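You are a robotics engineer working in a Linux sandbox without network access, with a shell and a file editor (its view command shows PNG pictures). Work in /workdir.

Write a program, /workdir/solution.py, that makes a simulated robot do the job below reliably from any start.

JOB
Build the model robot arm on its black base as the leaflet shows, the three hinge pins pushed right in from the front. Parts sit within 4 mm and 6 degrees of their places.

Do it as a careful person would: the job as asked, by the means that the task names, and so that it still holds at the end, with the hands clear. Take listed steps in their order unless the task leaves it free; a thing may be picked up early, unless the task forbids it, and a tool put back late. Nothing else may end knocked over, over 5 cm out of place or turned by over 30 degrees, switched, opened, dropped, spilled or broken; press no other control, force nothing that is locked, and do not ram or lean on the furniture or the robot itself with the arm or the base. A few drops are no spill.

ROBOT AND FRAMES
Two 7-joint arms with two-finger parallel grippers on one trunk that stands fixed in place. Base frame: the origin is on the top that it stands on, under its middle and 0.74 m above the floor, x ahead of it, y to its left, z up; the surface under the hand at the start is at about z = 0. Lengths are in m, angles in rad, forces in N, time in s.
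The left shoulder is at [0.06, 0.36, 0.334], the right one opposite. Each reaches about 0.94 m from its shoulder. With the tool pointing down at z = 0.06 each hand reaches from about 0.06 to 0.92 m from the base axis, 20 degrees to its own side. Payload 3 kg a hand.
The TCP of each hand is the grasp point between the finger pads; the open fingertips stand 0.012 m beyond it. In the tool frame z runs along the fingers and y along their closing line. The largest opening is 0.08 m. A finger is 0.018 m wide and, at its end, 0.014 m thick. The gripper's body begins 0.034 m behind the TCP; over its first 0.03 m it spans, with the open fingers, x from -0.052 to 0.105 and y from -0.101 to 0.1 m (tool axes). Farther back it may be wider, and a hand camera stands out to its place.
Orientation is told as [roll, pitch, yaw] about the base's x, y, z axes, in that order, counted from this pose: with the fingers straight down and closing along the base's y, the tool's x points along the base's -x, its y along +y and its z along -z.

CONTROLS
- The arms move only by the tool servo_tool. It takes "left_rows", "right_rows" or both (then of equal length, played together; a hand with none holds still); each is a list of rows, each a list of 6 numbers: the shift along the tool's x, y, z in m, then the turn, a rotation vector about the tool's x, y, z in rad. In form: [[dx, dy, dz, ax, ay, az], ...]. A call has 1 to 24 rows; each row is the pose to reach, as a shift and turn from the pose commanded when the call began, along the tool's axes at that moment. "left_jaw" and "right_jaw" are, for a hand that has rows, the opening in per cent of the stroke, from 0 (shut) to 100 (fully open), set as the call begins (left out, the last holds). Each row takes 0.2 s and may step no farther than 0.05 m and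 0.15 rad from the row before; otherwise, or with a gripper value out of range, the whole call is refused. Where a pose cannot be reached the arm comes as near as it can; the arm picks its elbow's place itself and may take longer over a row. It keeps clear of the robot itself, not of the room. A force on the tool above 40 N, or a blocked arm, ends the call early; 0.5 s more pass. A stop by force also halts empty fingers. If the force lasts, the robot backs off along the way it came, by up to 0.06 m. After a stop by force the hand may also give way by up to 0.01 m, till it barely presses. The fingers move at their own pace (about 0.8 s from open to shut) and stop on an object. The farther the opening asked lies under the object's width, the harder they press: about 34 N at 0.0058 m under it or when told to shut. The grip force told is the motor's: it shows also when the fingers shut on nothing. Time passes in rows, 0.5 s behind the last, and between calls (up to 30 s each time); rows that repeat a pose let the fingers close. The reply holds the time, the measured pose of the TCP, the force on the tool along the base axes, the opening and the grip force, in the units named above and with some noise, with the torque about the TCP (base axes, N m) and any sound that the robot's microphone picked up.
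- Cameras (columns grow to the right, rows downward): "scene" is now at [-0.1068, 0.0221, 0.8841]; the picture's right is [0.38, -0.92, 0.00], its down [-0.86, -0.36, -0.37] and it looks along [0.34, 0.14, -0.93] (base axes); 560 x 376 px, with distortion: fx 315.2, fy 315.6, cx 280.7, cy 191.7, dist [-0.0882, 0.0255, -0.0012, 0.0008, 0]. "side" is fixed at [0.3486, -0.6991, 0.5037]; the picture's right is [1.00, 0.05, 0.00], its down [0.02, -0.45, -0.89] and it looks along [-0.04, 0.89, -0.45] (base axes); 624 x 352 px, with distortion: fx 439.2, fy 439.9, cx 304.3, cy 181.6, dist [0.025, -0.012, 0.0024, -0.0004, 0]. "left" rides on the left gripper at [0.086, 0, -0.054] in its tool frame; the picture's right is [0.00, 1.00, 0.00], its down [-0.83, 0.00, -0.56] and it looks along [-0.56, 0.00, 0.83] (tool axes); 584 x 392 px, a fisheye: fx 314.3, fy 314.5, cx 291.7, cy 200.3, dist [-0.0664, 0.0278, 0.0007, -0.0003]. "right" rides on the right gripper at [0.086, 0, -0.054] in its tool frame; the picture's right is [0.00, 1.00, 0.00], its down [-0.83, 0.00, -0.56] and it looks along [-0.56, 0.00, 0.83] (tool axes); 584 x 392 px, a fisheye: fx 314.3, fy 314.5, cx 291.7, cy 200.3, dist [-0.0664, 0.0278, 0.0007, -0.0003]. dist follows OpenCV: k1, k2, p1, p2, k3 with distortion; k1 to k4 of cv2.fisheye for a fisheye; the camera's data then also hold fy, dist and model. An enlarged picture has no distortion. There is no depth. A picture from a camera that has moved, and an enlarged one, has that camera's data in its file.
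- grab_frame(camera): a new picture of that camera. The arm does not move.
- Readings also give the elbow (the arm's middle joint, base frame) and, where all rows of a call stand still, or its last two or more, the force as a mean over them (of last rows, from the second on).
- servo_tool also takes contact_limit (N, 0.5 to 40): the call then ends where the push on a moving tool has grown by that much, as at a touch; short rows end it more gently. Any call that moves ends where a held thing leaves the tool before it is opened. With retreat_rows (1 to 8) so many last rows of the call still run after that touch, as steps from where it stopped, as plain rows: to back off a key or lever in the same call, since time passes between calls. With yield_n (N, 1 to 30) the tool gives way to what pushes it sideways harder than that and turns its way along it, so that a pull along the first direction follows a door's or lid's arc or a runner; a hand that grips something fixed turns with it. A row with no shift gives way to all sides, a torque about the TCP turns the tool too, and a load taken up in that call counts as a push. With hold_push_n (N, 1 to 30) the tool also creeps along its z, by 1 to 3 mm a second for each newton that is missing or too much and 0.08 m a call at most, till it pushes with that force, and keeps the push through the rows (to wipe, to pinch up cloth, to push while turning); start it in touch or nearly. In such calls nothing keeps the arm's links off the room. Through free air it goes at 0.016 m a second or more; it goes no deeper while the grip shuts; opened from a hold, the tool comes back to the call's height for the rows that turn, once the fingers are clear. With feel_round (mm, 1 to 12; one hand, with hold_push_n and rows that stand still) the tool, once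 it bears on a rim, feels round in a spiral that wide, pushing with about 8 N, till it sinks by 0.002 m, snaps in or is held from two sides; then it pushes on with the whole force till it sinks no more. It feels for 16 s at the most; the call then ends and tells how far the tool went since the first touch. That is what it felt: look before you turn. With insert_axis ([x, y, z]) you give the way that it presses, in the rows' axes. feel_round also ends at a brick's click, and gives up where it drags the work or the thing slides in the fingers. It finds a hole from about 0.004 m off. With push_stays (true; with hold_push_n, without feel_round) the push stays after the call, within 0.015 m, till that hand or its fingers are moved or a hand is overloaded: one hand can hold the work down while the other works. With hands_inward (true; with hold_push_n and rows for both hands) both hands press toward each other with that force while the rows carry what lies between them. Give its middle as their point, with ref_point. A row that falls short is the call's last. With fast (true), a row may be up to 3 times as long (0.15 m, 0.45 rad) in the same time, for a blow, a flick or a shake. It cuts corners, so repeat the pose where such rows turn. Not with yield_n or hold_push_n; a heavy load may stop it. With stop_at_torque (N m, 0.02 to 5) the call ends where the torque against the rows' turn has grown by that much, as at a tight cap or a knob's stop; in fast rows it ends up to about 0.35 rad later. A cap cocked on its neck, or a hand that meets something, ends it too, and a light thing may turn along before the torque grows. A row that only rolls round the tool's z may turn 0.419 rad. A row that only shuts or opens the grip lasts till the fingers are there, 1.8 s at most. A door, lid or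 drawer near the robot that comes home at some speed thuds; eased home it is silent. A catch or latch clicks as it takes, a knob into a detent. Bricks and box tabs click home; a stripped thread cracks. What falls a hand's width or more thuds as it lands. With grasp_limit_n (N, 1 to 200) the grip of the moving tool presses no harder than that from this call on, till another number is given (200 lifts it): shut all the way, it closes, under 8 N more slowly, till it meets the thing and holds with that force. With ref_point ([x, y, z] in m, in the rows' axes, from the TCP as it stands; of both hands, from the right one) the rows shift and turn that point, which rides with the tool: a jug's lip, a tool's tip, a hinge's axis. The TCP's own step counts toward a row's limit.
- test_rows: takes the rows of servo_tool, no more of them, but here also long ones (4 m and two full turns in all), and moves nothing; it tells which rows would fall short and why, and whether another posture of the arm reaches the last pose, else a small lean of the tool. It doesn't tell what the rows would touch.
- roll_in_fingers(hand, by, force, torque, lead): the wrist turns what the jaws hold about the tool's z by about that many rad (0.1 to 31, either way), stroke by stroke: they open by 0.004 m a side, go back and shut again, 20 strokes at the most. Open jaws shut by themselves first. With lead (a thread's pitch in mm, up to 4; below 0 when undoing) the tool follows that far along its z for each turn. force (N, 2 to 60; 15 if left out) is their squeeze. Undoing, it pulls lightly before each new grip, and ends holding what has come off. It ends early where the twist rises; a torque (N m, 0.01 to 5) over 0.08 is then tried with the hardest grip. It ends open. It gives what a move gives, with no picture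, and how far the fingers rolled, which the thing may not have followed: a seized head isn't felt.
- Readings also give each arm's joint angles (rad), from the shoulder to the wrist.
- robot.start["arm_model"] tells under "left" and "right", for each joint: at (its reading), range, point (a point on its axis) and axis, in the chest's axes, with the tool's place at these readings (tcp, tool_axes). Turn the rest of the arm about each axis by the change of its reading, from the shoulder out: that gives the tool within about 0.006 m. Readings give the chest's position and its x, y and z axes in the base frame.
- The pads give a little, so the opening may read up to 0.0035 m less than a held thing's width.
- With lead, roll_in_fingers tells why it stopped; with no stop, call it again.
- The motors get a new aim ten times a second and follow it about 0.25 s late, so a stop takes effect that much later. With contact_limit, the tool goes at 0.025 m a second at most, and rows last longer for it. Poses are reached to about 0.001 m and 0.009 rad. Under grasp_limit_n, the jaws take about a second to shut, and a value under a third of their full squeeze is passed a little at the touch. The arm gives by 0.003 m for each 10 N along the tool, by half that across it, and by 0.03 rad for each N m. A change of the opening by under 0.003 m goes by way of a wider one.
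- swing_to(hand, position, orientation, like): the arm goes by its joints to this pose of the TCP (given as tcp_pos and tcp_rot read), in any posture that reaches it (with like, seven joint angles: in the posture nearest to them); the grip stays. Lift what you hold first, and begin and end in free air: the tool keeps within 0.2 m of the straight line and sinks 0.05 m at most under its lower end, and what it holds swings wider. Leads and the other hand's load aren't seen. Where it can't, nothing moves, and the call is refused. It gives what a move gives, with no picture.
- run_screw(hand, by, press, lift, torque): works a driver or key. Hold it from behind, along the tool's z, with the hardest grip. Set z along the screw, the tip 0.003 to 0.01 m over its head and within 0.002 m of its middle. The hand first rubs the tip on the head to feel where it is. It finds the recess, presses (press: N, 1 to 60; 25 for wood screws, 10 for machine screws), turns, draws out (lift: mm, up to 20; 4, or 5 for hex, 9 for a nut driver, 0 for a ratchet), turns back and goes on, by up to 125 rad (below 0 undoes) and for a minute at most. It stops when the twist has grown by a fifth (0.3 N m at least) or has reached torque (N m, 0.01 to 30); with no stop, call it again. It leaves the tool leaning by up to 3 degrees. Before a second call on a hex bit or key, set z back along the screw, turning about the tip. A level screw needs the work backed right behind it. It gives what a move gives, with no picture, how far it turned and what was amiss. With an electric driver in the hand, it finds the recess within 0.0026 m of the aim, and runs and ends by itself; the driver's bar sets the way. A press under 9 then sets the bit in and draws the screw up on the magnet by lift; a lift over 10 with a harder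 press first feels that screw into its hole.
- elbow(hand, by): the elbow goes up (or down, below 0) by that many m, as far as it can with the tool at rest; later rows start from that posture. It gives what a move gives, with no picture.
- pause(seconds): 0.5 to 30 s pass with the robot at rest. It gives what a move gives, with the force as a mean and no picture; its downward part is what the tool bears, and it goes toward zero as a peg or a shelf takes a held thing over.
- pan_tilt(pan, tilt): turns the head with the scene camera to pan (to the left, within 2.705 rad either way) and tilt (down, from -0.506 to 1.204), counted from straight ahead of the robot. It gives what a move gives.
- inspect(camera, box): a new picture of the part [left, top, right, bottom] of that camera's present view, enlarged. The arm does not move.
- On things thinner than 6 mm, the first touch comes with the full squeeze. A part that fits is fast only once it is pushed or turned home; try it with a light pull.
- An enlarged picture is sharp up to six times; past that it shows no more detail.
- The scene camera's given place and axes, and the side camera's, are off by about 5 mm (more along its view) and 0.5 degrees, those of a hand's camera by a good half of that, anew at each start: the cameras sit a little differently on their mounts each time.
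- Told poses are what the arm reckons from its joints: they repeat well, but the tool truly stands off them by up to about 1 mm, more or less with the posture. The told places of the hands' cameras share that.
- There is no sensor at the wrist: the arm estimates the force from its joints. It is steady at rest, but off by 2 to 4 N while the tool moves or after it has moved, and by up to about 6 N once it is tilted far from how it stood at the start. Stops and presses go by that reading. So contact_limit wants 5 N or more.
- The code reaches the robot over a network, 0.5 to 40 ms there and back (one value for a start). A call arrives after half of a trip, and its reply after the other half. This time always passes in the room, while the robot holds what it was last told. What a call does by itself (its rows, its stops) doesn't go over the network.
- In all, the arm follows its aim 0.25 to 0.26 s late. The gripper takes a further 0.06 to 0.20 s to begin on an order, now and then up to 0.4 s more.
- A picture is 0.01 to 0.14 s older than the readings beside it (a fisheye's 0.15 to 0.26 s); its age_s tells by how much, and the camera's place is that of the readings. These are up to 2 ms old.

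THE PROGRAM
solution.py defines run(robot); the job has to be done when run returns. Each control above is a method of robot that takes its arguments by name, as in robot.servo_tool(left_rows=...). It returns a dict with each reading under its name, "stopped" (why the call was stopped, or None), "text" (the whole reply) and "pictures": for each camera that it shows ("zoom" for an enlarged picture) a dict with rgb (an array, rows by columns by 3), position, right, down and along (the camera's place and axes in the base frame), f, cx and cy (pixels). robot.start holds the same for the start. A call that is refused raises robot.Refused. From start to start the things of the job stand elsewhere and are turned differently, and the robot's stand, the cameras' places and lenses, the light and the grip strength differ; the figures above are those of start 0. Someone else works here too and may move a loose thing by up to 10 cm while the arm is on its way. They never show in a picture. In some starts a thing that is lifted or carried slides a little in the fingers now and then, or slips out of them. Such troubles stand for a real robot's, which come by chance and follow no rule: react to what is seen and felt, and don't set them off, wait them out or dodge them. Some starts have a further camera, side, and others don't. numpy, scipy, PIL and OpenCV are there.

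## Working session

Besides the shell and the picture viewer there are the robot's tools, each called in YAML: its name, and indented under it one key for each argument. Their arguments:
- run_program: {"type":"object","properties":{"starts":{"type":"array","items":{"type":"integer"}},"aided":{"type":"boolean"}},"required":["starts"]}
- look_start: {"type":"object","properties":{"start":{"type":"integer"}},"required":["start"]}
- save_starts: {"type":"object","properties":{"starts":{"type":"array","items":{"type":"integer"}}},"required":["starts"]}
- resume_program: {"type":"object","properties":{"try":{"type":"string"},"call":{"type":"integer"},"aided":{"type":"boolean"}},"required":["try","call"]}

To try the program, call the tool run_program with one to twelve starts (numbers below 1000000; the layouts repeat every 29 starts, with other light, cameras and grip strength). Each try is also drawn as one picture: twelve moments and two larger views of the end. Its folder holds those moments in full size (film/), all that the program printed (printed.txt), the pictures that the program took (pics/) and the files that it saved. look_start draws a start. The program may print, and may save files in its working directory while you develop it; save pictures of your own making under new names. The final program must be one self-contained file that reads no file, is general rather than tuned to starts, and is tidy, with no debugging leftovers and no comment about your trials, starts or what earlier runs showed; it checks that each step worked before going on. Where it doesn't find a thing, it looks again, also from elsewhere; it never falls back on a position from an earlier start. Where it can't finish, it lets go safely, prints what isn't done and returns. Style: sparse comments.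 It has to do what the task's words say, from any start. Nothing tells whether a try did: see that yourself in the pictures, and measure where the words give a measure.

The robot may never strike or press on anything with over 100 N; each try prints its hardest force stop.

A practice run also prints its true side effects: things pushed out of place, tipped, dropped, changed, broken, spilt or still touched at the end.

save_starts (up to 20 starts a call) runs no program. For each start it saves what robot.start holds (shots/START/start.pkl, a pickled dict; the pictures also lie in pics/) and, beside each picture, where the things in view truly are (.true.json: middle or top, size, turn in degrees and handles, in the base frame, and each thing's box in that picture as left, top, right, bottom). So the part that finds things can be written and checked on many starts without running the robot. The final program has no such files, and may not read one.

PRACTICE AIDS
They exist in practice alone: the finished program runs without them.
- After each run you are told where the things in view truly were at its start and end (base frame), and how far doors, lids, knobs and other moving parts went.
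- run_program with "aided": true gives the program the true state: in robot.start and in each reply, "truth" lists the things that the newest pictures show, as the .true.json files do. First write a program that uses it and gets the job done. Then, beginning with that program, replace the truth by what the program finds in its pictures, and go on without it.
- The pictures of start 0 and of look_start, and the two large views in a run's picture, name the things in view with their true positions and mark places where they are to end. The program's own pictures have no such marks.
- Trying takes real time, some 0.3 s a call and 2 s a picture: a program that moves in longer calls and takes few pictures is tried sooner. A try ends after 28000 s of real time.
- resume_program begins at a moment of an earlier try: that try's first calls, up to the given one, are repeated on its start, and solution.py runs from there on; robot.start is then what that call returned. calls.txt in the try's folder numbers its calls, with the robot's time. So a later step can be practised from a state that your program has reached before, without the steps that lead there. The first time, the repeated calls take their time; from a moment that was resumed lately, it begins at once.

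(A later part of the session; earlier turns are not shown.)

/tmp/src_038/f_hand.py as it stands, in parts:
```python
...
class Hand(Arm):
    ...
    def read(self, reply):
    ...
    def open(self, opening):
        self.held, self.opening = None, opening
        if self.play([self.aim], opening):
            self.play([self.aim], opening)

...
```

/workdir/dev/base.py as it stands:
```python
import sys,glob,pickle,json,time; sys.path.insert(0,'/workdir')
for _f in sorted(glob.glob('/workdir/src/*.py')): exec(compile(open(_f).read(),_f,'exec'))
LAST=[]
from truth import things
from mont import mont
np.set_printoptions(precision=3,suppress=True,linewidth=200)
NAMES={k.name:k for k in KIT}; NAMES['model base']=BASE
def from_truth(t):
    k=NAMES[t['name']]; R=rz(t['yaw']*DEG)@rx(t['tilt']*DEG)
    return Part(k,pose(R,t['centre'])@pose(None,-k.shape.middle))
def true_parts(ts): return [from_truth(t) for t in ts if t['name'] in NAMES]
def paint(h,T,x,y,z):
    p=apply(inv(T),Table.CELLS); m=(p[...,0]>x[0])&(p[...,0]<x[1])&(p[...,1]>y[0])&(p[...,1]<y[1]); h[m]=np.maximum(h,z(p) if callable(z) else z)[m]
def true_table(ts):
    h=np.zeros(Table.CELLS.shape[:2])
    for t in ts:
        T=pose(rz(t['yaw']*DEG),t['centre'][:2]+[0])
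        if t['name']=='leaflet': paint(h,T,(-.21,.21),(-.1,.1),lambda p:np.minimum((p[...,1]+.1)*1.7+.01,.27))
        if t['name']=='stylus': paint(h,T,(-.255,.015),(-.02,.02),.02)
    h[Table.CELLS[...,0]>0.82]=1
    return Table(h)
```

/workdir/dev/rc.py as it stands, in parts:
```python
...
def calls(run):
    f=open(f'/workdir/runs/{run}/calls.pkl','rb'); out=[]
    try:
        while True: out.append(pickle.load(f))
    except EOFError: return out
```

```bash
cd /workdir && cat > dev/lg.sh <<'EOF'
#!/bin/sh
# lg.sh RUN from-pattern nlines [width]
grep -vE "kept|swing (left|right)|play (left|right)|starts \[|vantage|still |holder|no route" runs/$1/log.txt | awk -v p="$2" '$0~p{f=1} f' | head -$3 | cut -c1-${4:-170}
EOF
chmod +x dev/lg.sh; dev/lg.sh 038_start63 "STEP wrist pin" 200 | grep -vE " align| doubt [0-9.]+$| spot " | head -70
```

```text
157/23.3 STEP wrist pin | hinge pin left fit [ 0.25  0.09 -0.97] [-0.15  0.33 -0.93] skew 0.000 [0.44 0.18 0.2 ]
163/24.5   short 28.677 given -0.323 push -1.701 wrong [ 0.3  0.3 -0.8]
164/24.8   short 12.405 given 0.809 push -2.546 wrong [ 0.2  0.1 -0.7]
166/25.1   short 4.167 given 1.216 push -1.640 wrong [1.8 4.3 1.2]
167/25.5   short 4.921 given 4.354 push -3.758 wrong [1.3 4.6 1.6]
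169/26.0   short 5.907 given 5.937 push -3.088 wrong [1.8 5.7 1.2]
171/26.6   short 5.857 given 7.012 push -2.314 wrong [1.9 4.9 1. ]
172/27.2   short 4.930 given 5.729 push -3.825 wrong [1.2 5.2 1.2]
173/27.4   short 7.802 given 7.854 push -7.757 wrong [2.9 8.4 1.1]
176/29.3 halved 3 right [-0.222, 0.222, 1.061, 2.913, 1.201, 1.906, -0.965] [-0.196, 0.672, 0.834, 2.829, 1.822, 2.019, -0.701]
183/30.9 halved 3 right [-0.41, 1.051, 1.389, 2.637, -0.698, 1.607, -2.468] [-0.58, 1.144, 1.113, 2.632, 0.897, 1.657, -1.956]
190/34.7   short 33.709 given 5.006 push 0.862 wrong [-0.2  1.4 -0.7]
190/35.0   short 33.149 given 9.542 push -1.191 wrong [-2.4  0.8  0.7]
191/35.5   short 33.434 given 8.997 push -1.442 wrong [-0.3  0.4 -0.1]
192/36.0   short 33.542 given 9.227 push -2.606 wrong [-0.5  0.8  0.6]
193/36.5   short 33.589 given 8.975 push -3.926 wrong [0.3 0.8 0.6]
197/37.4   short 32.250 given 3.640 push -2.828 wrong [ 0.9 -1.  -0.9]
197/37.7   short 34.237 given 3.550 push -3.818 wrong [1.  0.3 0.3]
198/38.0   short 34.198 given 7.325 push -2.284 wrong [-0.9  1.7  0.9]
198/38.4   short 31.522 given 4.491 push -4.312 wrong [-2.7 -0.2  1.2]
199/38.8   short 35.192 given 17.329 push -7.689 wrong [-2.   5.2  1.3]
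207/40.5   short 33.033 given 3.998 push -2.594 wrong [-1.9  0.2  0.5]
207/40.6   short 33.730 given 5.982 push -4.934 wrong [ 0.4  0.2 -0.6]
208/41.1   short 33.360 given 6.720 push -2.838 wrong [-0.5  1.  -0.1]
209/41.5   short 34.850 given 7.766 push -3.835 wrong [ 4.2  0.4 -0.9]
210/41.9   short 33.890 given 9.044 push -3.092 wrong [ 0.5 -0.3 -0.6]
213/42.5   short 33.118 given 2.345 push -0.947 wrong [-0.3  0.5 -0.5]
213/42.7   short 32.927 given 4.547 push -1.802 wrong [-1.5  0.5  0.1]
213/42.9   short 12.897 given -1.337 push 0.704 wrong [-0.   0.   0.4]
213/43.1   short -0.257 given 1.587 push -0.013 wrong [-0.3 -0.3  0.8]
214/43.2   check wrist pin [(0.87, 216), (0.97, 428)] doubt 1.145 rel [-0.56 -0.19  0.5  22.38  0.    3.5 ] wrong [ 0.2 -0.1  0.1]
217/43.4   check wrist pin [(0.88, 227), (0.93, 662)] doubt 0.667 rel [ 0.09 -0.07  0.09 15.31 -0.   -6.44] wrong [-0.2 -0.2  0.3]
217/43.4   plan tool flange 12.000 0.223 1
217/43.4 STEP tool flange | tool flange left fit [-0.  0. -1.] [-0.05  0.02 -1.  ] skew 0.000 [0.48 0.17 0.21]
218/43.6 halved 3 left [-0.33, 0.546, 1.546, 2.693, -1.045, 0.834, -0.442] [-0.831, 0.744, 1.612, 2.826, -1.207, 0.809, -0.492]
218/43.6 halved 2 left [-0.585, 0.63, 1.583, 2.763, -1.121, 0.808, -0.471] [-0.831, 0.744, 1.612, 2.826, -1.207, 0.809, -0.492]
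218/43.6 halved 1 left [-0.705, 0.672, 1.597, 2.794, -1.155, 0.798, -0.489] [-0.831, 0.744, 1.612, 2.826, -1.207, 0.809, -0.492]
218/43.6 halved 0 left [-0.77, 0.688, 1.609, 2.812, -1.166, 0.787, -0.501] [-0.831, 0.744, 1.612, 2.826, -1.207, 0.809, -0.492]
218/43.6 refused it found no way there; nothing moved left [-0.77, 0.688, 1.609, 2.812, -1.166, 0.787, -0.501] [-0.831, 0.744, 1.612, 2.826, -1.207, 0.809, -0.492] [-0.20
218/43.6 halved 3 left [-0.77, 0.688, 1.609, 2.812, -1.166, 0.787, -0.501] [-0.831, 0.744, 1.612, 2.826, -1.207, 0.809, -0.492]
218/43.7 halved 2 left [-0.798, 0.695, 1.611, 2.819, -1.169, 0.78, -0.503] [-0.831, 0.744, 1.612, 2.826, -1.207, 0.809, -0.492]
218/43.7 halved 1 left [-0.817, 0.7, 1.611, 2.824, -1.175, 0.773, -0.508] [-0.831, 0.744, 1.612, 2.826, -1.207, 0.809, -0.492]
218/43.7 halved 0 left [-0.827, 0.702, 1.62, 2.827, -1.173, 0.778, -0.513] [-0.831, 0.744, 1.612, 2.826, -1.207, 0.809, -0.492]
218/43.7 refused it found no way there; nothing moved left [-0.827, 0.702, 1.62, 2.827, -1.173, 0.778, -0.513] [-0.831, 0.744, 1.612, 2.826, -1.207, 0.809, -0.492] [-0.20
218/43.9 INJECT drop tool flange [0.22 0.07 0.12]
218/43.9 MISHAP dropped on purpose
222/44.3   found tool flange scene 0 0.854 [0.22 0.07 0.02] -1.723
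222/44.3 survey 3 1 lacking []
222/44.3   plan tool flange 12.000 0.290 1
222/44.3   plan tool flange 12.000 0.290 1
222/44.3 STEP tool flange | tool flange left fit [-0.  0. -1.] [-0.05  0.02 -1.  ] skew 0.000 [0.48 0.17 0.21]
223/44.4 halved 3 left [-0.342, 0.63, 1.555, 2.672, -1.115, 0.92, -0.412] [-0.824, 0.828, 1.597, 2.821, -1.263, 0.883, -0.492]
223/44.4 halved 2 left [-0.581, 0.707, 1.576, 2.745, -1.171, 0.885, -0.463] [-0.824, 0.828, 1.597, 2.821, -1.263, 0.883, -0.492]
223/44.4 halved 1 left [-0.702, 0.749, 1.585, 2.782, -1.201, 0.867, -0.49] [-0.824, 0.828, 1.597, 2.821, -1.263, 0.883, -0.492]
223/44.4 halved 0 left [-0.759, 0.785, 1.59, 2.801, -1.23, 0.873, -0.489] [-0.824, 0.828, 1.597, 2.821, -1.263, 0.883, -0.492]
223/44.4 refused it found no way there; nothing moved left [-0.759, 0.785, 1.59, 2.801, -1.23, 0.873, -0.489] [-0.824, 0.828, 1.597, 2.821, -1.263, 0.883, -0.492] [-0.01,
223/44.4 halved 3 left [-0.759, 0.785, 1.59, 2.801, -1.23, 0.873, -0.489] [-0.824, 0.828, 1.597, 2.821, -1.263, 0.883, -0.492]
223/44.4 halved 2 left [-0.792, 0.792, 1.593, 2.812, -1.237, 0.866, -0.499] [-0.824, 0.828, 1.597, 2.821, -1.263, 0.883, -0.492]
223/44.4 halved 1 left [-0.808, 0.792, 1.597, 2.819, -1.248, 0.857, -0.492] [-0.824, 0.828, 1.597, 2.821, -1.263, 0.883, -0.492]
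223/44.5 halved 0 left [-0.808, 0.792, 1.597, 2.819, -1.248, 0.857, -0.492] [-0.816, 0.81, 1.597, 2.82, -1.255, 0.87, -0.492]
223/44.5 refused it found no way there; nothing moved left [-0.808, 0.792, 1.597, 2.819, -1.248, 0.857, -0.492] [-0.824, 0.828, 1.597, 2.821, -1.263, 0.883, -0.492] [-0.0
225/45.2   short -1.345 given 0.000 push -0.842 wrong [-0.5  0.4  1.6]
226/45.3   check tool flange [(0.88, 362), (0.81, 433)] doubt 0.616 rel [-0.14  0.15  0.18 -4.06  6.25  0.  ] wrong [-1.  -0.3 -0.4]
226/45.3   plan stylus 12.000 -0.601 1
226/45.3 STEP stylus | stylus left fit [ 0.  0. -1.] [-0.07  0.02 -1.  ] skew 0.000 [0.48 0.17 0.2 ]
227/46.7   short -1.590 given 0.000 push 2.139 wrong [-1.  -0.4  0.6]
228/46.8   check stylus [(0.9, 151), (0.89, 319)] doubt 1.489 rel [ 0.04 -0.2  -0.78 -3.63 -1.01  0.  ] wrong [-0.5 -0.1 -0.2]
232/47.0   check stylus [(0.92, 217), (0.89, 405)] doubt 0.971 rel [ 0.29 -0.32 -0.78 -4.67 -4.86  0.  ] wrong [-0.5 -0.  -0.2]
232/47.0 REVIEW
232/47.0   check shoulder pin [(0.88, 11), (0.86, 273)] doubt 2.052 rel [ -2.17   0.23   0.31  -0.55  -0.   -16.3 ] wrong [ 1.8 -0.1 -0.6]
```

```bash
cd /workdir && cat dev/rc.py; python - <<'EOF'
import numpy as np
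exec(open('dev/rc.py').read())
C=calls('038_start63')
np.set_printoptions(precision=1,suppress=True,linewidth=200)
last=None
for i,(n,a,r) in enumerate(C):
    if isinstance(r,dict) and r.get('truth') and 880<r.get('time',0)<1420:
        t={}
        for x in r['truth']:
            t.setdefault(x['name'],[]).append(x)
        if all(k in t for k in ('forearm','wrist housing','elbow housing')):
            f,w,e=(np.array(t[k][0]['centre'])*1e3 for k in ('forearm','wrist housing','elbow housing'))
            if w[2]<150: continue
            ang=[t[k][0].get('turn',t[k][0].get('turn_deg')) for k in ('elbow housing','forearm','wrist housing')]
            row=(round(np.linalg.norm((f-e)[:2])),round(np.linalg.norm((w-f)[:2])),ang)
            if row!=last: print(i,round(r['time']),row,w)
            last=row
EOF
```

```text
import pickle,numpy as np
np.set_printoptions(precision=3,suppress=True,linewidth=200)
def calls(run):
    f=open(f'/workdir/runs/{run}/calls.pkl','rb'); out=[]
    try:
        while True: out.append(pickle.load(f))
    except EOFError: return out
675 918 (70, 101, [None, None, None]) [499. 158. 238.]
679 923 (70, 95, [None, None, None]) [493. 161. 199.]
687 931 (70, 92, [None, None, None]) [491. 163. 198.]
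688 933 (70, 74, [None, None, None]) [474. 168. 198.]
692 936 (70, 57, [None, None, None]) [457. 174. 199.]
696 938 (71, 56, [None, None, None]) [458. 174. 197.]
732 986 (70, 57, [None, None, None]) [458. 174. 198.]
740 994 (71, 57, [None, None, None]) [458. 176. 198.]
744 998 (71, 56, [None, None, None]) [460. 182. 198.]
752 1004 (71, 57, [None, None, None]) [461. 184. 198.]
756 1008 (70, 57, [None, None, None]) [458. 177. 199.]
760 1011 (71, 57, [None, None, None]) [461. 184. 199.]
764 1014 (70, 57, [None, None, None]) [460. 179. 197.]
768 1018 (71, 57, [None, None, None]) [462. 184. 197.]
772 1020 (70, 57, [None, None, None]) [464. 190. 197.]
773 1022 (71, 57, [None, None, None]) [464. 190. 197.]
776 1024 (70, 57, [None, None, None]) [459. 183. 199.]
781 1029 (72, 59, [None, None, None]) [461. 171. 203.]
790 1047 (72, 61, [None, None, None]) [462. 171. 203.]
796 1055 (72, 60, [None, None, None]) [462. 172. 203.]
809 1078 (73, 61, [None, None, None]) [464. 170. 199.]
816 1089 (73, 60, [None, None, None]) [464. 171. 198.]
824 1106 (74, 60, [None, None, None]) [464. 171. 198.]
826 1110 (73, 60, [None, None, None]) [464. 171. 198.]
827 1112 (74, 60, [None, None, None]) [464. 171. 198.]
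831 1116 (73, 62, [None, None, None]) [468. 170. 194.]
832 1117 (74, 62, [None, None, None]) [468. 170. 194.]
851 1147 (75, 63, [None, None, None]) [470. 175. 195.]
852 1148 (73, 63, [None, None, None]) [469. 175. 195.]
855 1150 (74, 63, [None, None, None]) [472. 185. 196.]
856 1151 (73, 63, [None, None, None]) [472. 185. 195.]
860 1154 (74, 62, [None, None, None]) [470. 177. 195.]
863 1157 (73, 63, [None, None, None]) [472. 187. 196.]
867 1160 (74, 62, [None, None, None]) [469. 178. 196.]
871 1163 (73, 63, [None, None, None]) [472. 187. 196.]
875 1167 (73, 64, [None, None, None]) [471. 178. 195.]
880 1171 (73, 63, [None, None, None]) [473. 186. 195.]
909 1203 (72, 63, [None, None, None]) [471. 186. 197.]
912 1204 (73, 63, [None, None, None]) [470. 181. 196.]
916 1207 (72, 62, [None, None, None]) [471. 188. 197.]
917 1208 (73, 62, [None, None, None]) [472. 188. 197.]
920 1210 (74, 62, [None, None, None]) [469. 181. 197.]
921 1211 (73, 62, [None, None, None]) [469. 181. 197.]
924 1213 (72, 63, [None, None, None]) [471. 187. 197.]
925 1214 (73, 62, [None, None, None]) [471. 187. 197.]
928 1215 (74, 62, [None, None, None]) [470. 181. 196.]
929 1216 (73, 63, [None, None, None]) [470. 181. 196.]
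932 1218 (73, 62, [None, None, None]) [474. 196. 196.]
933 1219 (73, 63, [None, None, None]) [474. 195. 196.]
936 1222 (73, 62, [None, None, None]) [468. 179. 197.]
976 1280 (72, 63, [None, None, None]) [470. 184. 196.]
979 1282 (73, 62, [None, None, None]) [471. 188. 197.]
991 1290 (73, 63, [None, None, None]) [469. 180. 198.]
995 1294 (73, 62, [None, None, None]) [471. 188. 197.]
999 1297 (73, 64, [None, None, None]) [470. 180. 197.]
1000 1298 (73, 63, [None, None, None]) [469. 180. 197.]
1003 1300 (72, 64, [None, None, None]) [472. 189. 197.]
1004 1301 (73, 63, [None, None, None]) [472. 189. 197.]
1007 1303 (73, 62, [None, None, None]) [468. 179. 197.]
1023 1316 (73, 61, [None, None, None]) [468. 182. 197.]
1027 1319 (72, 62, [None, None, None]) [470. 187. 197.]
1028 1320 (73, 61, [None, None, None]) [470. 186. 197.]
1031 1321 (73, 60, [None, None, None]) [467. 179. 196.]
1035 1324 (76, 57, [None, None, None]) [466. 178. 196.]
1039 1327 (77, 57, [None, None, None]) [467. 181. 197.]
```

```bash
cd /workdir && grep -nE "kept .* align hinge" runs/038_start63/log.txt | tail -52 | head -12 | tr '\n' ';'; cat dev/look.py | head -30; sed -n 94,175p src/b_parts.py
```

```text
977:177/29.6   kept 148 align hinge pin;989:181/30.5   kept 149 align hinge pin;993:181/30.7   kept 150 align hinge pin;1008:183/32.0   kept 151 align hinge pin;1018:185/32.7   kept 152 align hinge pin;1022:185/32.9   kept 153 align hinge pin;1032:187/33.5   kept 154 align hinge pin;1043:190/34.4   kept 155 align hinge pin;1048:190/34.7   kept 156 align hinge pin;1053:190/35.0   kept 157 align hinge pin;1057:190/35.2   kept 158 align hinge pin;1061:191/35.5   kept 159 align hinge pin;"""python dev/look.py RUN i j k ... -> /tmp/look.png with overlays"""
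exec(open('/workdir/dev/base.py').read())
def looks(run):
    out=[]
    with open(glob.glob(f'/workdir/runs/{int(run):03d}_*')[0]+'/looks.pkl' if str(run).isdigit() else f'/workdir/runs/{run}/looks.pkl','rb') as f:
        while True:
            try: out.append(pickle.load(f))
            except EOFError: return out
def views_of(rec,fitted=True):
    vs=[]
    for v in rec['views']:
        hs=[(NAMES[n].shape if isinstance(n,str) else hand_shape(n),T) for n,T in v['hiders'] if n is not None]
        w=View(Picture(cv2.imdecode(v['rgb'],1),v['start'],v['f'],v['centre']),hs,v['prior'])
        if fitted: w.picture.T=v['T']
        vs.append(w)
    return vs
def draw(view,gs,scale=1):
    im=np.clip((view.picture.rgb/255.)**0.7*255,0,255).astype(np.uint8)
    im=cv2.resize(im,None,fx=scale,fy=scale,interpolation=cv2.INTER_CUBIC)
    for k,(s,T) in enumerate(gs):
        e=Edges(view.picture,s,T,MM,view.hiders+[g for j,g in enumerate(gs) if j!=k],700)
        for u in e.uv: 
            x,y=((u+.5)*scale-.5).round().astype(int); im[y:y+1+(scale>1),x:x+1+(scale>1)]=[(255,0,0),(0,255,0),(255,0,255),(0,255,255)][k%4]
    return im
if __name__=='__main__' and len(sys.argv)>2 and 'look.py' in sys.argv[0]:
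    L=looks(sys.argv[1]); ims=[]
    for i in map(int,sys.argv[2:]):
        for v in views_of(L[i]):
            im=draw(v,[(NAMES[g[0]].shape,g[2]) for g in L[i]['guesses'] if g[0]]); cv2.putText(im,f"{i} {L[i]['tag']}",(5,15),0,.5,(255,255,0)); ims.append(im)
    H=max(i.shape[0] for i in ims);W=max(i.shape[1] for i in ims); n=3 if len(ims)!=4 else 2
FOREARM = Kind("forearm", Shape(
    [box((-22.8, 21.2), 16, 16, "teal", 3.8), prism(rectangle((0, 52.8), 12, 1.2), 1, (-10, 10), "teal", 0.8),
     box((-52.7, 0), 10, 10, "teal", 1.0)], cross_hole(37, 0, 10, (1,))),
    spins(1),
    [Pinch((x, 0, 0), EY, 32, cost) for x, cost in ((8, 0.0), (0, 0.1))]
    + [Pinch((x, 0, 7), EY, 32, 0.3) for x in (-10, 0, 8)]
    + [Pinch((42, 0, 2), EY, 20, 0.5), Pinch((-40, 0, 2), EY, 20, 1.0), Pinch((8, 0, 0), EZ, 32, 0.5)],
    sides=[EY, -EX], twins=[HALF_TURN_Z, pose(LEVEL), pose(LEVEL) @ HALF_TURN_Y])

WRIST = Kind("wrist housing", Shape(
    [prism(np.r_[circle(20) + (52, 0), [(0.3, 20), (0.3, -20)]], 2, (-17.9, 17.9), "grey", 0.6)],
    cross_hole(16, 0, 20) + [mouth(circle(10.55) + (54, 0), 2, 17.9 * s, s) for s in (-1, 1)]
    + [mouth(rectangle(10.4, 12.6), 0, 0.3, -1)]), spins(1),
    [Pinch((38, 0, 0), EY, 40), Pinch((28, 0, 0), EY, 40, 0.1), Pinch((32, 0, 0), EZ, 36, 0.5),
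     Pinch((36.1, 0, 12), EX, 71.7, 1.5)]
    + [Pinch((x, 0, 9), EY, 40, 0.3) for x in (12, 30, 48)], sides=[EY, -EX])

MOTOR = Kind("axis motor", Shape(
    [lathe([(14, 16.5), (14, 38), (12, 40)], "black"), lathe([(14, 10.1), (14, 16.5)], "metal", 0.4),
     lathe([(3.2, 0), (6, 2.4), (6, 11)], "metal")], [band(14, 16.5, (0, 1))]),
    pinches=[Pinch((0, 0, 27), EY, 28), Pinch((0, 0, 34), EY, 28, 0.2), Pinch((0, 0, 37), EY, 28, 1.0, 3.0),
             Pinch((0, 0, 20), EZ, 40, 2.0)],
    count=3, sides=[EX, EZ])

FLANGE = Kind("tool flange", Shape(
    [lathe([(15, 24.5), (15, 35.2), (14.2, 36)], "grey"), lathe([(8.5, 0), (10, 1.5), (10, 25)], "grey")],
    [mouth(circle(7.5), 2, 36, 1)]),
    pinches=[Pinch((0, 0, 35), EY, 30), Pinch((0, 0, 38.5), EY, 30, 0.2), Pinch((0, 0, 30), EY, 30, 0.5),
             Pinch((0, 0, 30), EY, 30, 1.5, 4.0), Pinch((0, 0, 12), EY, 20, 2.0), Pinch((0, 0, 12), EY, 20, 2.5, 4.0),
             Pinch((0, 0, 18), EZ, 36, 2.0), Pinch((0, 0, 18), EZ, 36, 2.5, 4.5)],
    sides=[(23, 0, -5), EZ])

PIN = Kind("hinge pin", Shape(
    [lathe([(8.9, 43.2), (8.9, 54.8), (7.7, 56)], "blue"), lathe([(1.4, 0), (4, 5), (4, 44)], "metal")]),
    pinches=[Pinch((0, 0, 54), EY, 18), Pinch((0, 0, 57), EY, 18, 0.3), Pinch((0, 0, 57), EY, 18, 0.7, 3.5),
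             Pinch((0, 0, 51), EY, 18, 1.2, 3.5), Pinch((0, 0, 30), EY, 8, 2.5, 3.5), Pinch((0, 0, 18), EY, 8, 3.0, 3.5)],
    count=3, stance=at(z=14, R=LEVEL), sides=[(39, 0, -5), EZ])

STYLUS = Kind("stylus", Shape(
    [lathe([(7, 66), (7, 82), (5, 84)], "red"), lathe([(1.5, 0), (4.9, 7.6), (4.9, 67)], "red")]),
    pinches=[Pinch((0, 0, 77), EY, 14), Pinch((0, 0, 80), EY, 14, 0.1), Pinch((0, 0, 77), EY, 14, 0.8, 4.5),
             Pinch((0, 0, 45), EY, 9.8, 2.5, 4.5)],
    stance=at(z=4), sides=[(28, 0, -1)])

RACK = Kind("parts rack", Shape(
    [box(135, 20, (0, 14), "white"), lathe([(9.5, 13), (9.5, 36)], "white", at=(122, 0))],
    [mouth(circle(r) + (x, 0), 2, 14, 1) for x, r in ((-103, 6.6), (-45, 6.6), (13, 6.6), (69, 10.5))]), spins(1),
    slots=[(STYLUS, at(122, 0, 4))])

PIN_REST = Kind("pin rest", Shape(
    [box(75, 16, (0, 10), "white")]
    + [box(x, 16, (9, 16), "white") for x in ((-75, -54.5), (-45.5, -4.5), (4.5, 45.5), (54.5, 75))]), spins(2),
    slots=[(PIN, S @ at(x, 25.6, 14, LEVEL)) for x in (-50, 0, 50) for S in spins(2)])

PARTS = (RING, LOWER_ARM, FOREARM, ELBOW, TURRET, WRIST, MOTOR, FLANGE, STYLUS, PIN)
KIT = (BASE, RACK, PIN_REST, *PARTS)


class Step:
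    """A part's place on its host, the way it goes in (host's axes) and how deep (mm)."""

    def __init__(self, title, kind, host, place, way, depth):
        self.title, self.kind, self.host, self.place, self.way, self.depth = title, kind, host, place, way, depth * MM
        self.level = not way[2]


LEAFLET = (
    Step("dial ring", RING, BASE, at(z=36), -EZ, 28),
    Step("turret", TURRET, BASE, at(z=46), -EZ, 18),
    Step("lower arm", LOWER_ARM, TURRET, at(z=81.3), -EZ, 44),
    Step("shoulder pin", PIN, TURRET, at(0, 23, 50.3, LEVEL), EY, 43),
    Step("elbow housing", ELBOW, LOWER_ARM, at(z=13.1), -EZ, 42),
    Step("elbow pin", PIN, ELBOW, at(0, 23, 18, LEVEL), EY, 43),
    Step("base motor", MOTOR, BASE, at(-52.4, 0, 8), -EZ, 10),
    Step("shelf motor", MOTOR, ELBOW, at(-53.1, 0, 46), -EZ, 10),
    Step("top motor", MOTOR, ELBOW, at(0, 0, 80), -EZ, 10),
    Step("forearm", FOREARM, ELBOW, at(47, 0, 60), -EX, 30),
    Step("wrist housing", WRIST, FOREARM, at(21), -EX, 32),
    Step("wrist pin", PIN, WRIST, at(16, 23, 0, LEVEL), EY, 43),
    Step("tool flange", FLANGE, WRIST, at(54, 0, -6.5), -EZ, 24.5),
    Step("stylus", STYLUS, FLANGE, at(z=-30), -EZ, 66),
)
```

```bash
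cd /workdir && grep -nE "^16[0-7]/.*kept" runs/038_start63/log.txt | tr '\n' ';'; export OMP_NUM_THREADS=1 OPENBLAS_NUM_THREADS=1; tail -4 dev/look.py | cut -c1-200
```

```text
888:160/24.1   kept 133 align hinge pin;893:163/24.3   kept 134 align hinge pin;899:163/24.5   kept 135 align hinge pin;904:164/24.8   kept 136 align hinge pin;910:166/25.1   kept 137 align hinge pin;915:167/25.5   kept 138 align hinge pin;            im=draw(v,[(NAMES[g[0]].shape,g[2]) for g in L[i]['guesses'] if g[0]]); cv2.putText(im,f"{i} {L[i]['tag']}",(5,15),0,.5,(255,255,0)); ims.append(im)
    H=max(i.shape[0] for i in ims);W=max(i.shape[1] for i in ims); n=3 if len(ims)!=4 else 2
    ims=[np.pad(i,((0,H-i.shape[0]),(0,W-i.shape[1]),(0,0))) for i in ims]; ims+=[ims[0]*0]*(-len(ims)%n)
    cv2.imwrite('/tmp/look.png',np.vstack([np.hstack(ims[k:k+n]) for k in range(0,len(ims),n)])[...,::-1])
```

```bash
cd /workdir && export OMP_NUM_THREADS=1 OPENBLAS_NUM_THREADS=1; python dev/look.py 038_start63 133 137 138
```

```text
(no output)
```

View /tmp/look.png

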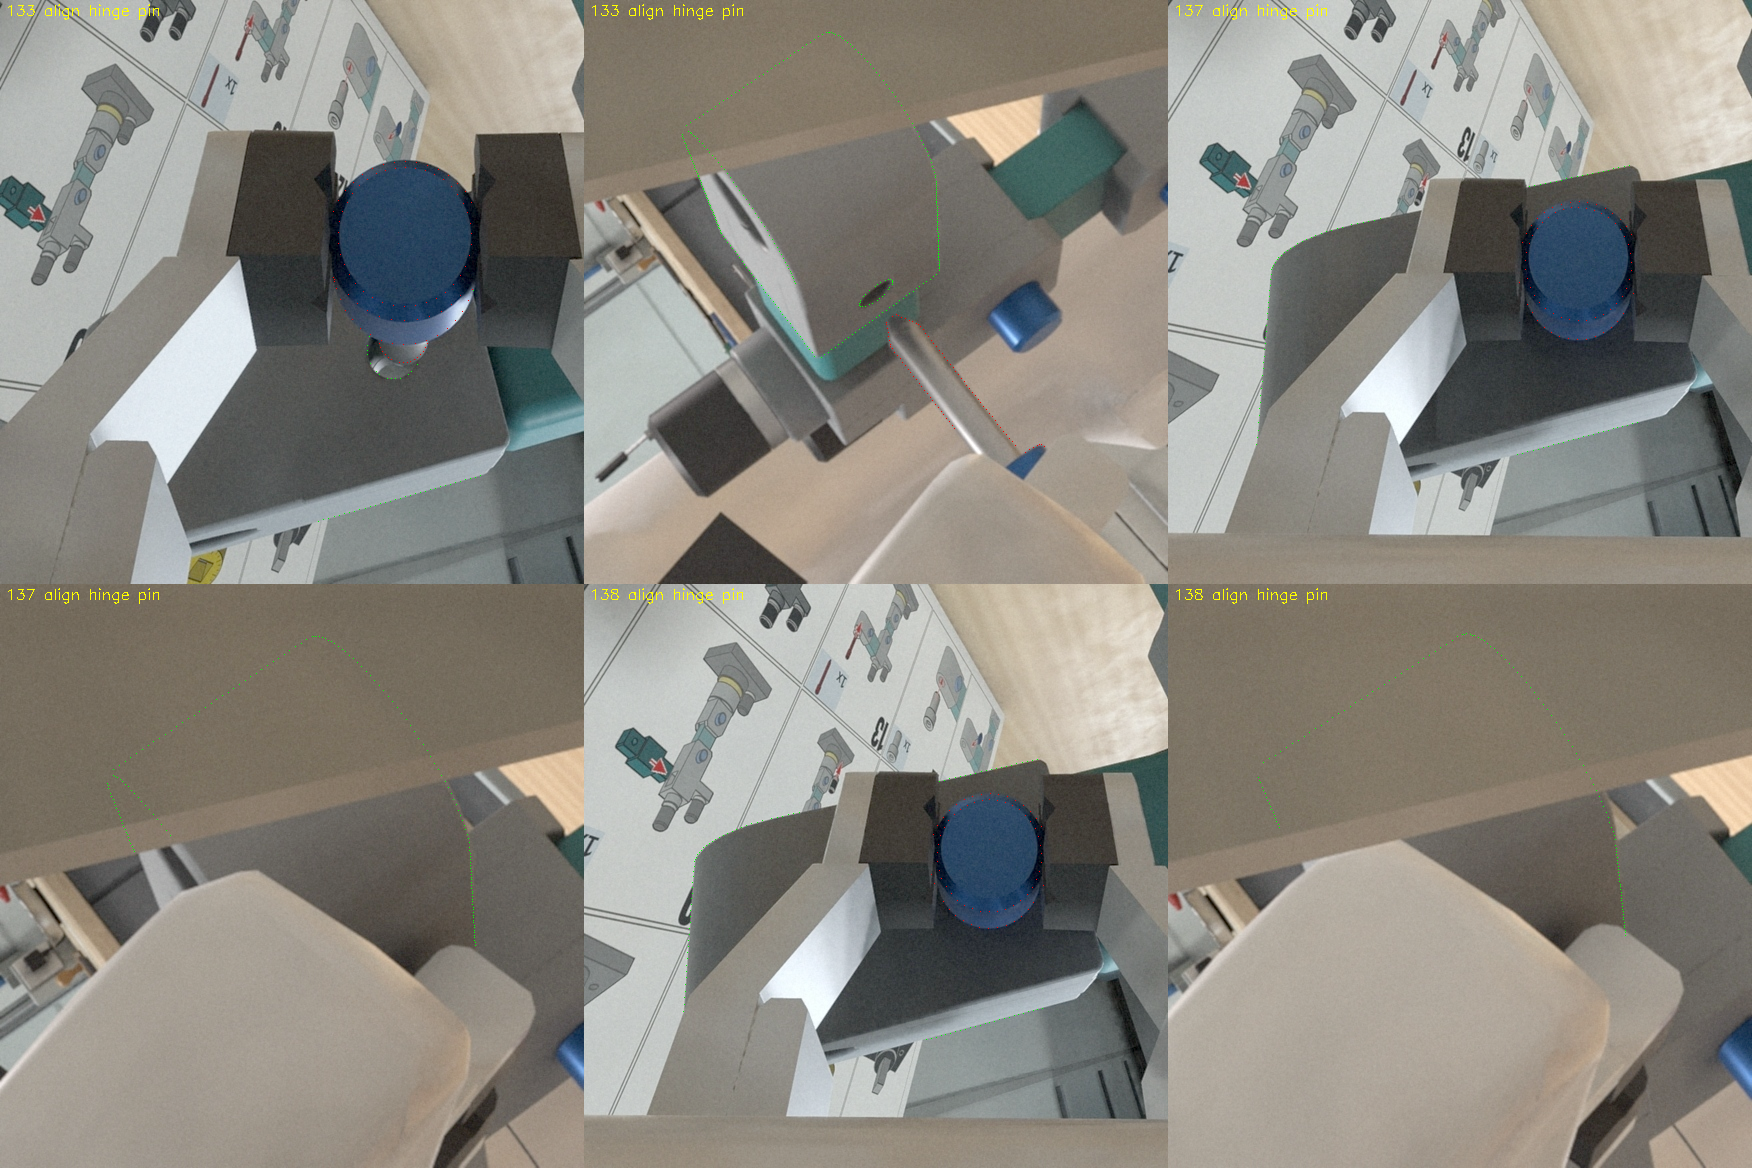

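```bash
cd /workdir && cat dev/sim.py | cut -c1-220 | head -40; cat dev/drops.py | cut -c1-200 | head -30
```

```text
"""offline rehearsal of the planner on true layouts"""
exec(open('/workdir/dev/sv.py').read())
import os
def setup(s):
    d=pickle.load(open(f'/workdir/shots/{s}/start.pkl','rb')); ts=things(s)
    class R: start=d
    j=Planner(R)
    for h in j.hands: h.q=PARKED.copy()
    if os.path.exists(f'/workdir/dev/map{s}.pkl'):
        h,ps=pickle.load(open(f'/workdir/dev/map{s}.pkl','rb')); j.parts=[Part(NAMES[n],T) for n,T in ps]
    else:
        j.parts=true_parts(ts); h=np.zeros(Table.CELLS.shape[:2]); x,y=Table.CELLS[...,0],Table.CELLS[...,1]
        pins=[p for p in j.parts if p.kind is PIN]; mid=sorted(pins,key=lambda p:p.middle[1])[1]
        j.parts.append(Part(PIN_REST,mid.T@inv(at(0,25.6,14,LEVEL))))
        for t in ts:
            T=pose(rz(t['yaw']*DEG),t['centre'][:2]+[0])
            if t['name']=='leaflet': paint(h,T,(-.21,.21),(-.1,.1),lambda p:np.clip((p[...,1]+.105)*1.9,.06,.27)); paint(h,T,(-.22,.22),(.1,.4),.27)
            if t['name']=='stylus': j.parts.append(Part(RACK,T@at(-122))); paint(h,T,(.2,.7),(.05,.3),.27); paint(h,T,(.13,.7),(-.13,.05),.04)
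        edge=max(p.middle[1] for p in j.parts)+.15; h[y>edge]=.14; h[(y>edge+.06)&(x>.34)]=.48
        h[x>.785]=1.5; h[(x<-.08)&(h==0)]=.016
        for c,r in (((0,.36),.1),((0,-.36),.1),((-.03,0),.07)): h[(np.hypot(x-c[0],y-c[1])<r)&(h==0)]=.016
    j.table=Table(h); return j
ln=lambda T:np.arccos(np.clip(-T[2,2],-1,1))/DEG
SH=[]
def note(*a):
    if a[0]=='  plan': SH.append(a[2])
def run(s):
    j=setup(s); B=j.base; t0=time.time()
    line=f'{s:2d} {B.T[0,3]:.2f},{B.T[1,3]:.2f},{heading(B.T)/DEG:4.0f} '
    for n in range(40):
        if not j.undone(): break
        tr=j.plan(); st=j.undone()[0]
        if not tr:
            line+=f' !!{st.title}'; part=j.loose(st.kind)[0]; part.T=j.goal(st); part.step=st; continue
        line+=''.join(f' <shy{x:.0f}>' for x in SH[-1:] if x<12); SH.clear()
        t=tr[0]; c=t.grip.cost+t.take.cost+t.put.cost-.8
        if t.goal.step: line+=f' {c:.1f}'; t.part.step=st
        else:
            line+=f' [{t.part.kind.name[:5]} {c:.1f}'+(f' {twist_to(t.part.T,j.siting[1],t.part.T[:3,3])[[0,1,5]]*[1e3,1e3,1/DEG]}'.replace('  ',' ') if t.part.kind is BASE else '')+']'; t.part.moves+=1
        t.part.T=j.siting[1] if t.part.kind is BASE else t.goal.T
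"""offline: random drops, planner only.  drops.py first last"""
exec(open('/workdir/dev/sim.py').read().split("if __name__")[0])
LAY=[0,1,2,3,4,5,7,8,9,11,12,13,14,15,18,19,20,21,22,24,26]
def clear(j,part,T):
    P=apply(T,part.kind.shape.points[::10]); P[:,2]=np.maximum(P[:,2],4*MM)
    return Obstacles(j.table,placed(j.standing(part))).room(P).min()>1*MM
def case(n):
    rng=np.random.default_rng(n); s=LAY[rng.integers(len(LAY))]; k=rng.integers(14); j=setup(s); step=LEAFLET[k]
    for st in LEAFLET[:k]:
        p=j.loose(st.kind)[0]; p.T=j.goal(st); p.step=st
    part=j.loose(step.kind)[0]; part.due=step; j.put_off=set(LEAFLET[k+1:]); kind=part.kind; j.slides=9
    a,b=part.middle,j.goal(step)[:3,3]
    stances=range(kind in (PIN,STYLUS),len(kind.stances)); stance=rng.choice(stances)
    while True:
        xy=(a+(b-a)*rng.uniform(0,1)+rng.normal(0,.05,3))*[1,1,0]
        T=pose(rz(rng.uniform(0,7)))@kind.stances[stance]; T=shifted(T,xy-apply(T,kind.shape.middle)*[1,1,0])
        if clear(j,part,T): break
    part.T=T@RING_FLIP if kind is RING and n%2 else T; return j,part,step,f'{n:3d} L{s:<2d} {step.title:14s} st{stance} ({xy[0]:.2f},{xy[1]:.2f})',rng
def play(n):
    j,part,step,line,rng=case(n); t0=time.time(); ok=False
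    for i in range(8):
        tr=j.plan()
        if not tr: line+=' NONE'; break
        t=tr[0]
        if t.part.kind is DOT:
            way=unit((t.put.T-t.put.before[1])[:3,3]); go=(t.goal.middle@way-(part.corners@way).min()); line+=f' shove{go*1e3:.0f}'
            for _ in range(int(go/.003)):
                m=part.middle; T=twisted(part.T,np.r_[(way+rng.normal(0,.5,3))*[.003,.003,0],0,0,rng.normal(0,.08)],m)
                if clear(j,part,T): part.T=T
            part.moves=0; continue
```

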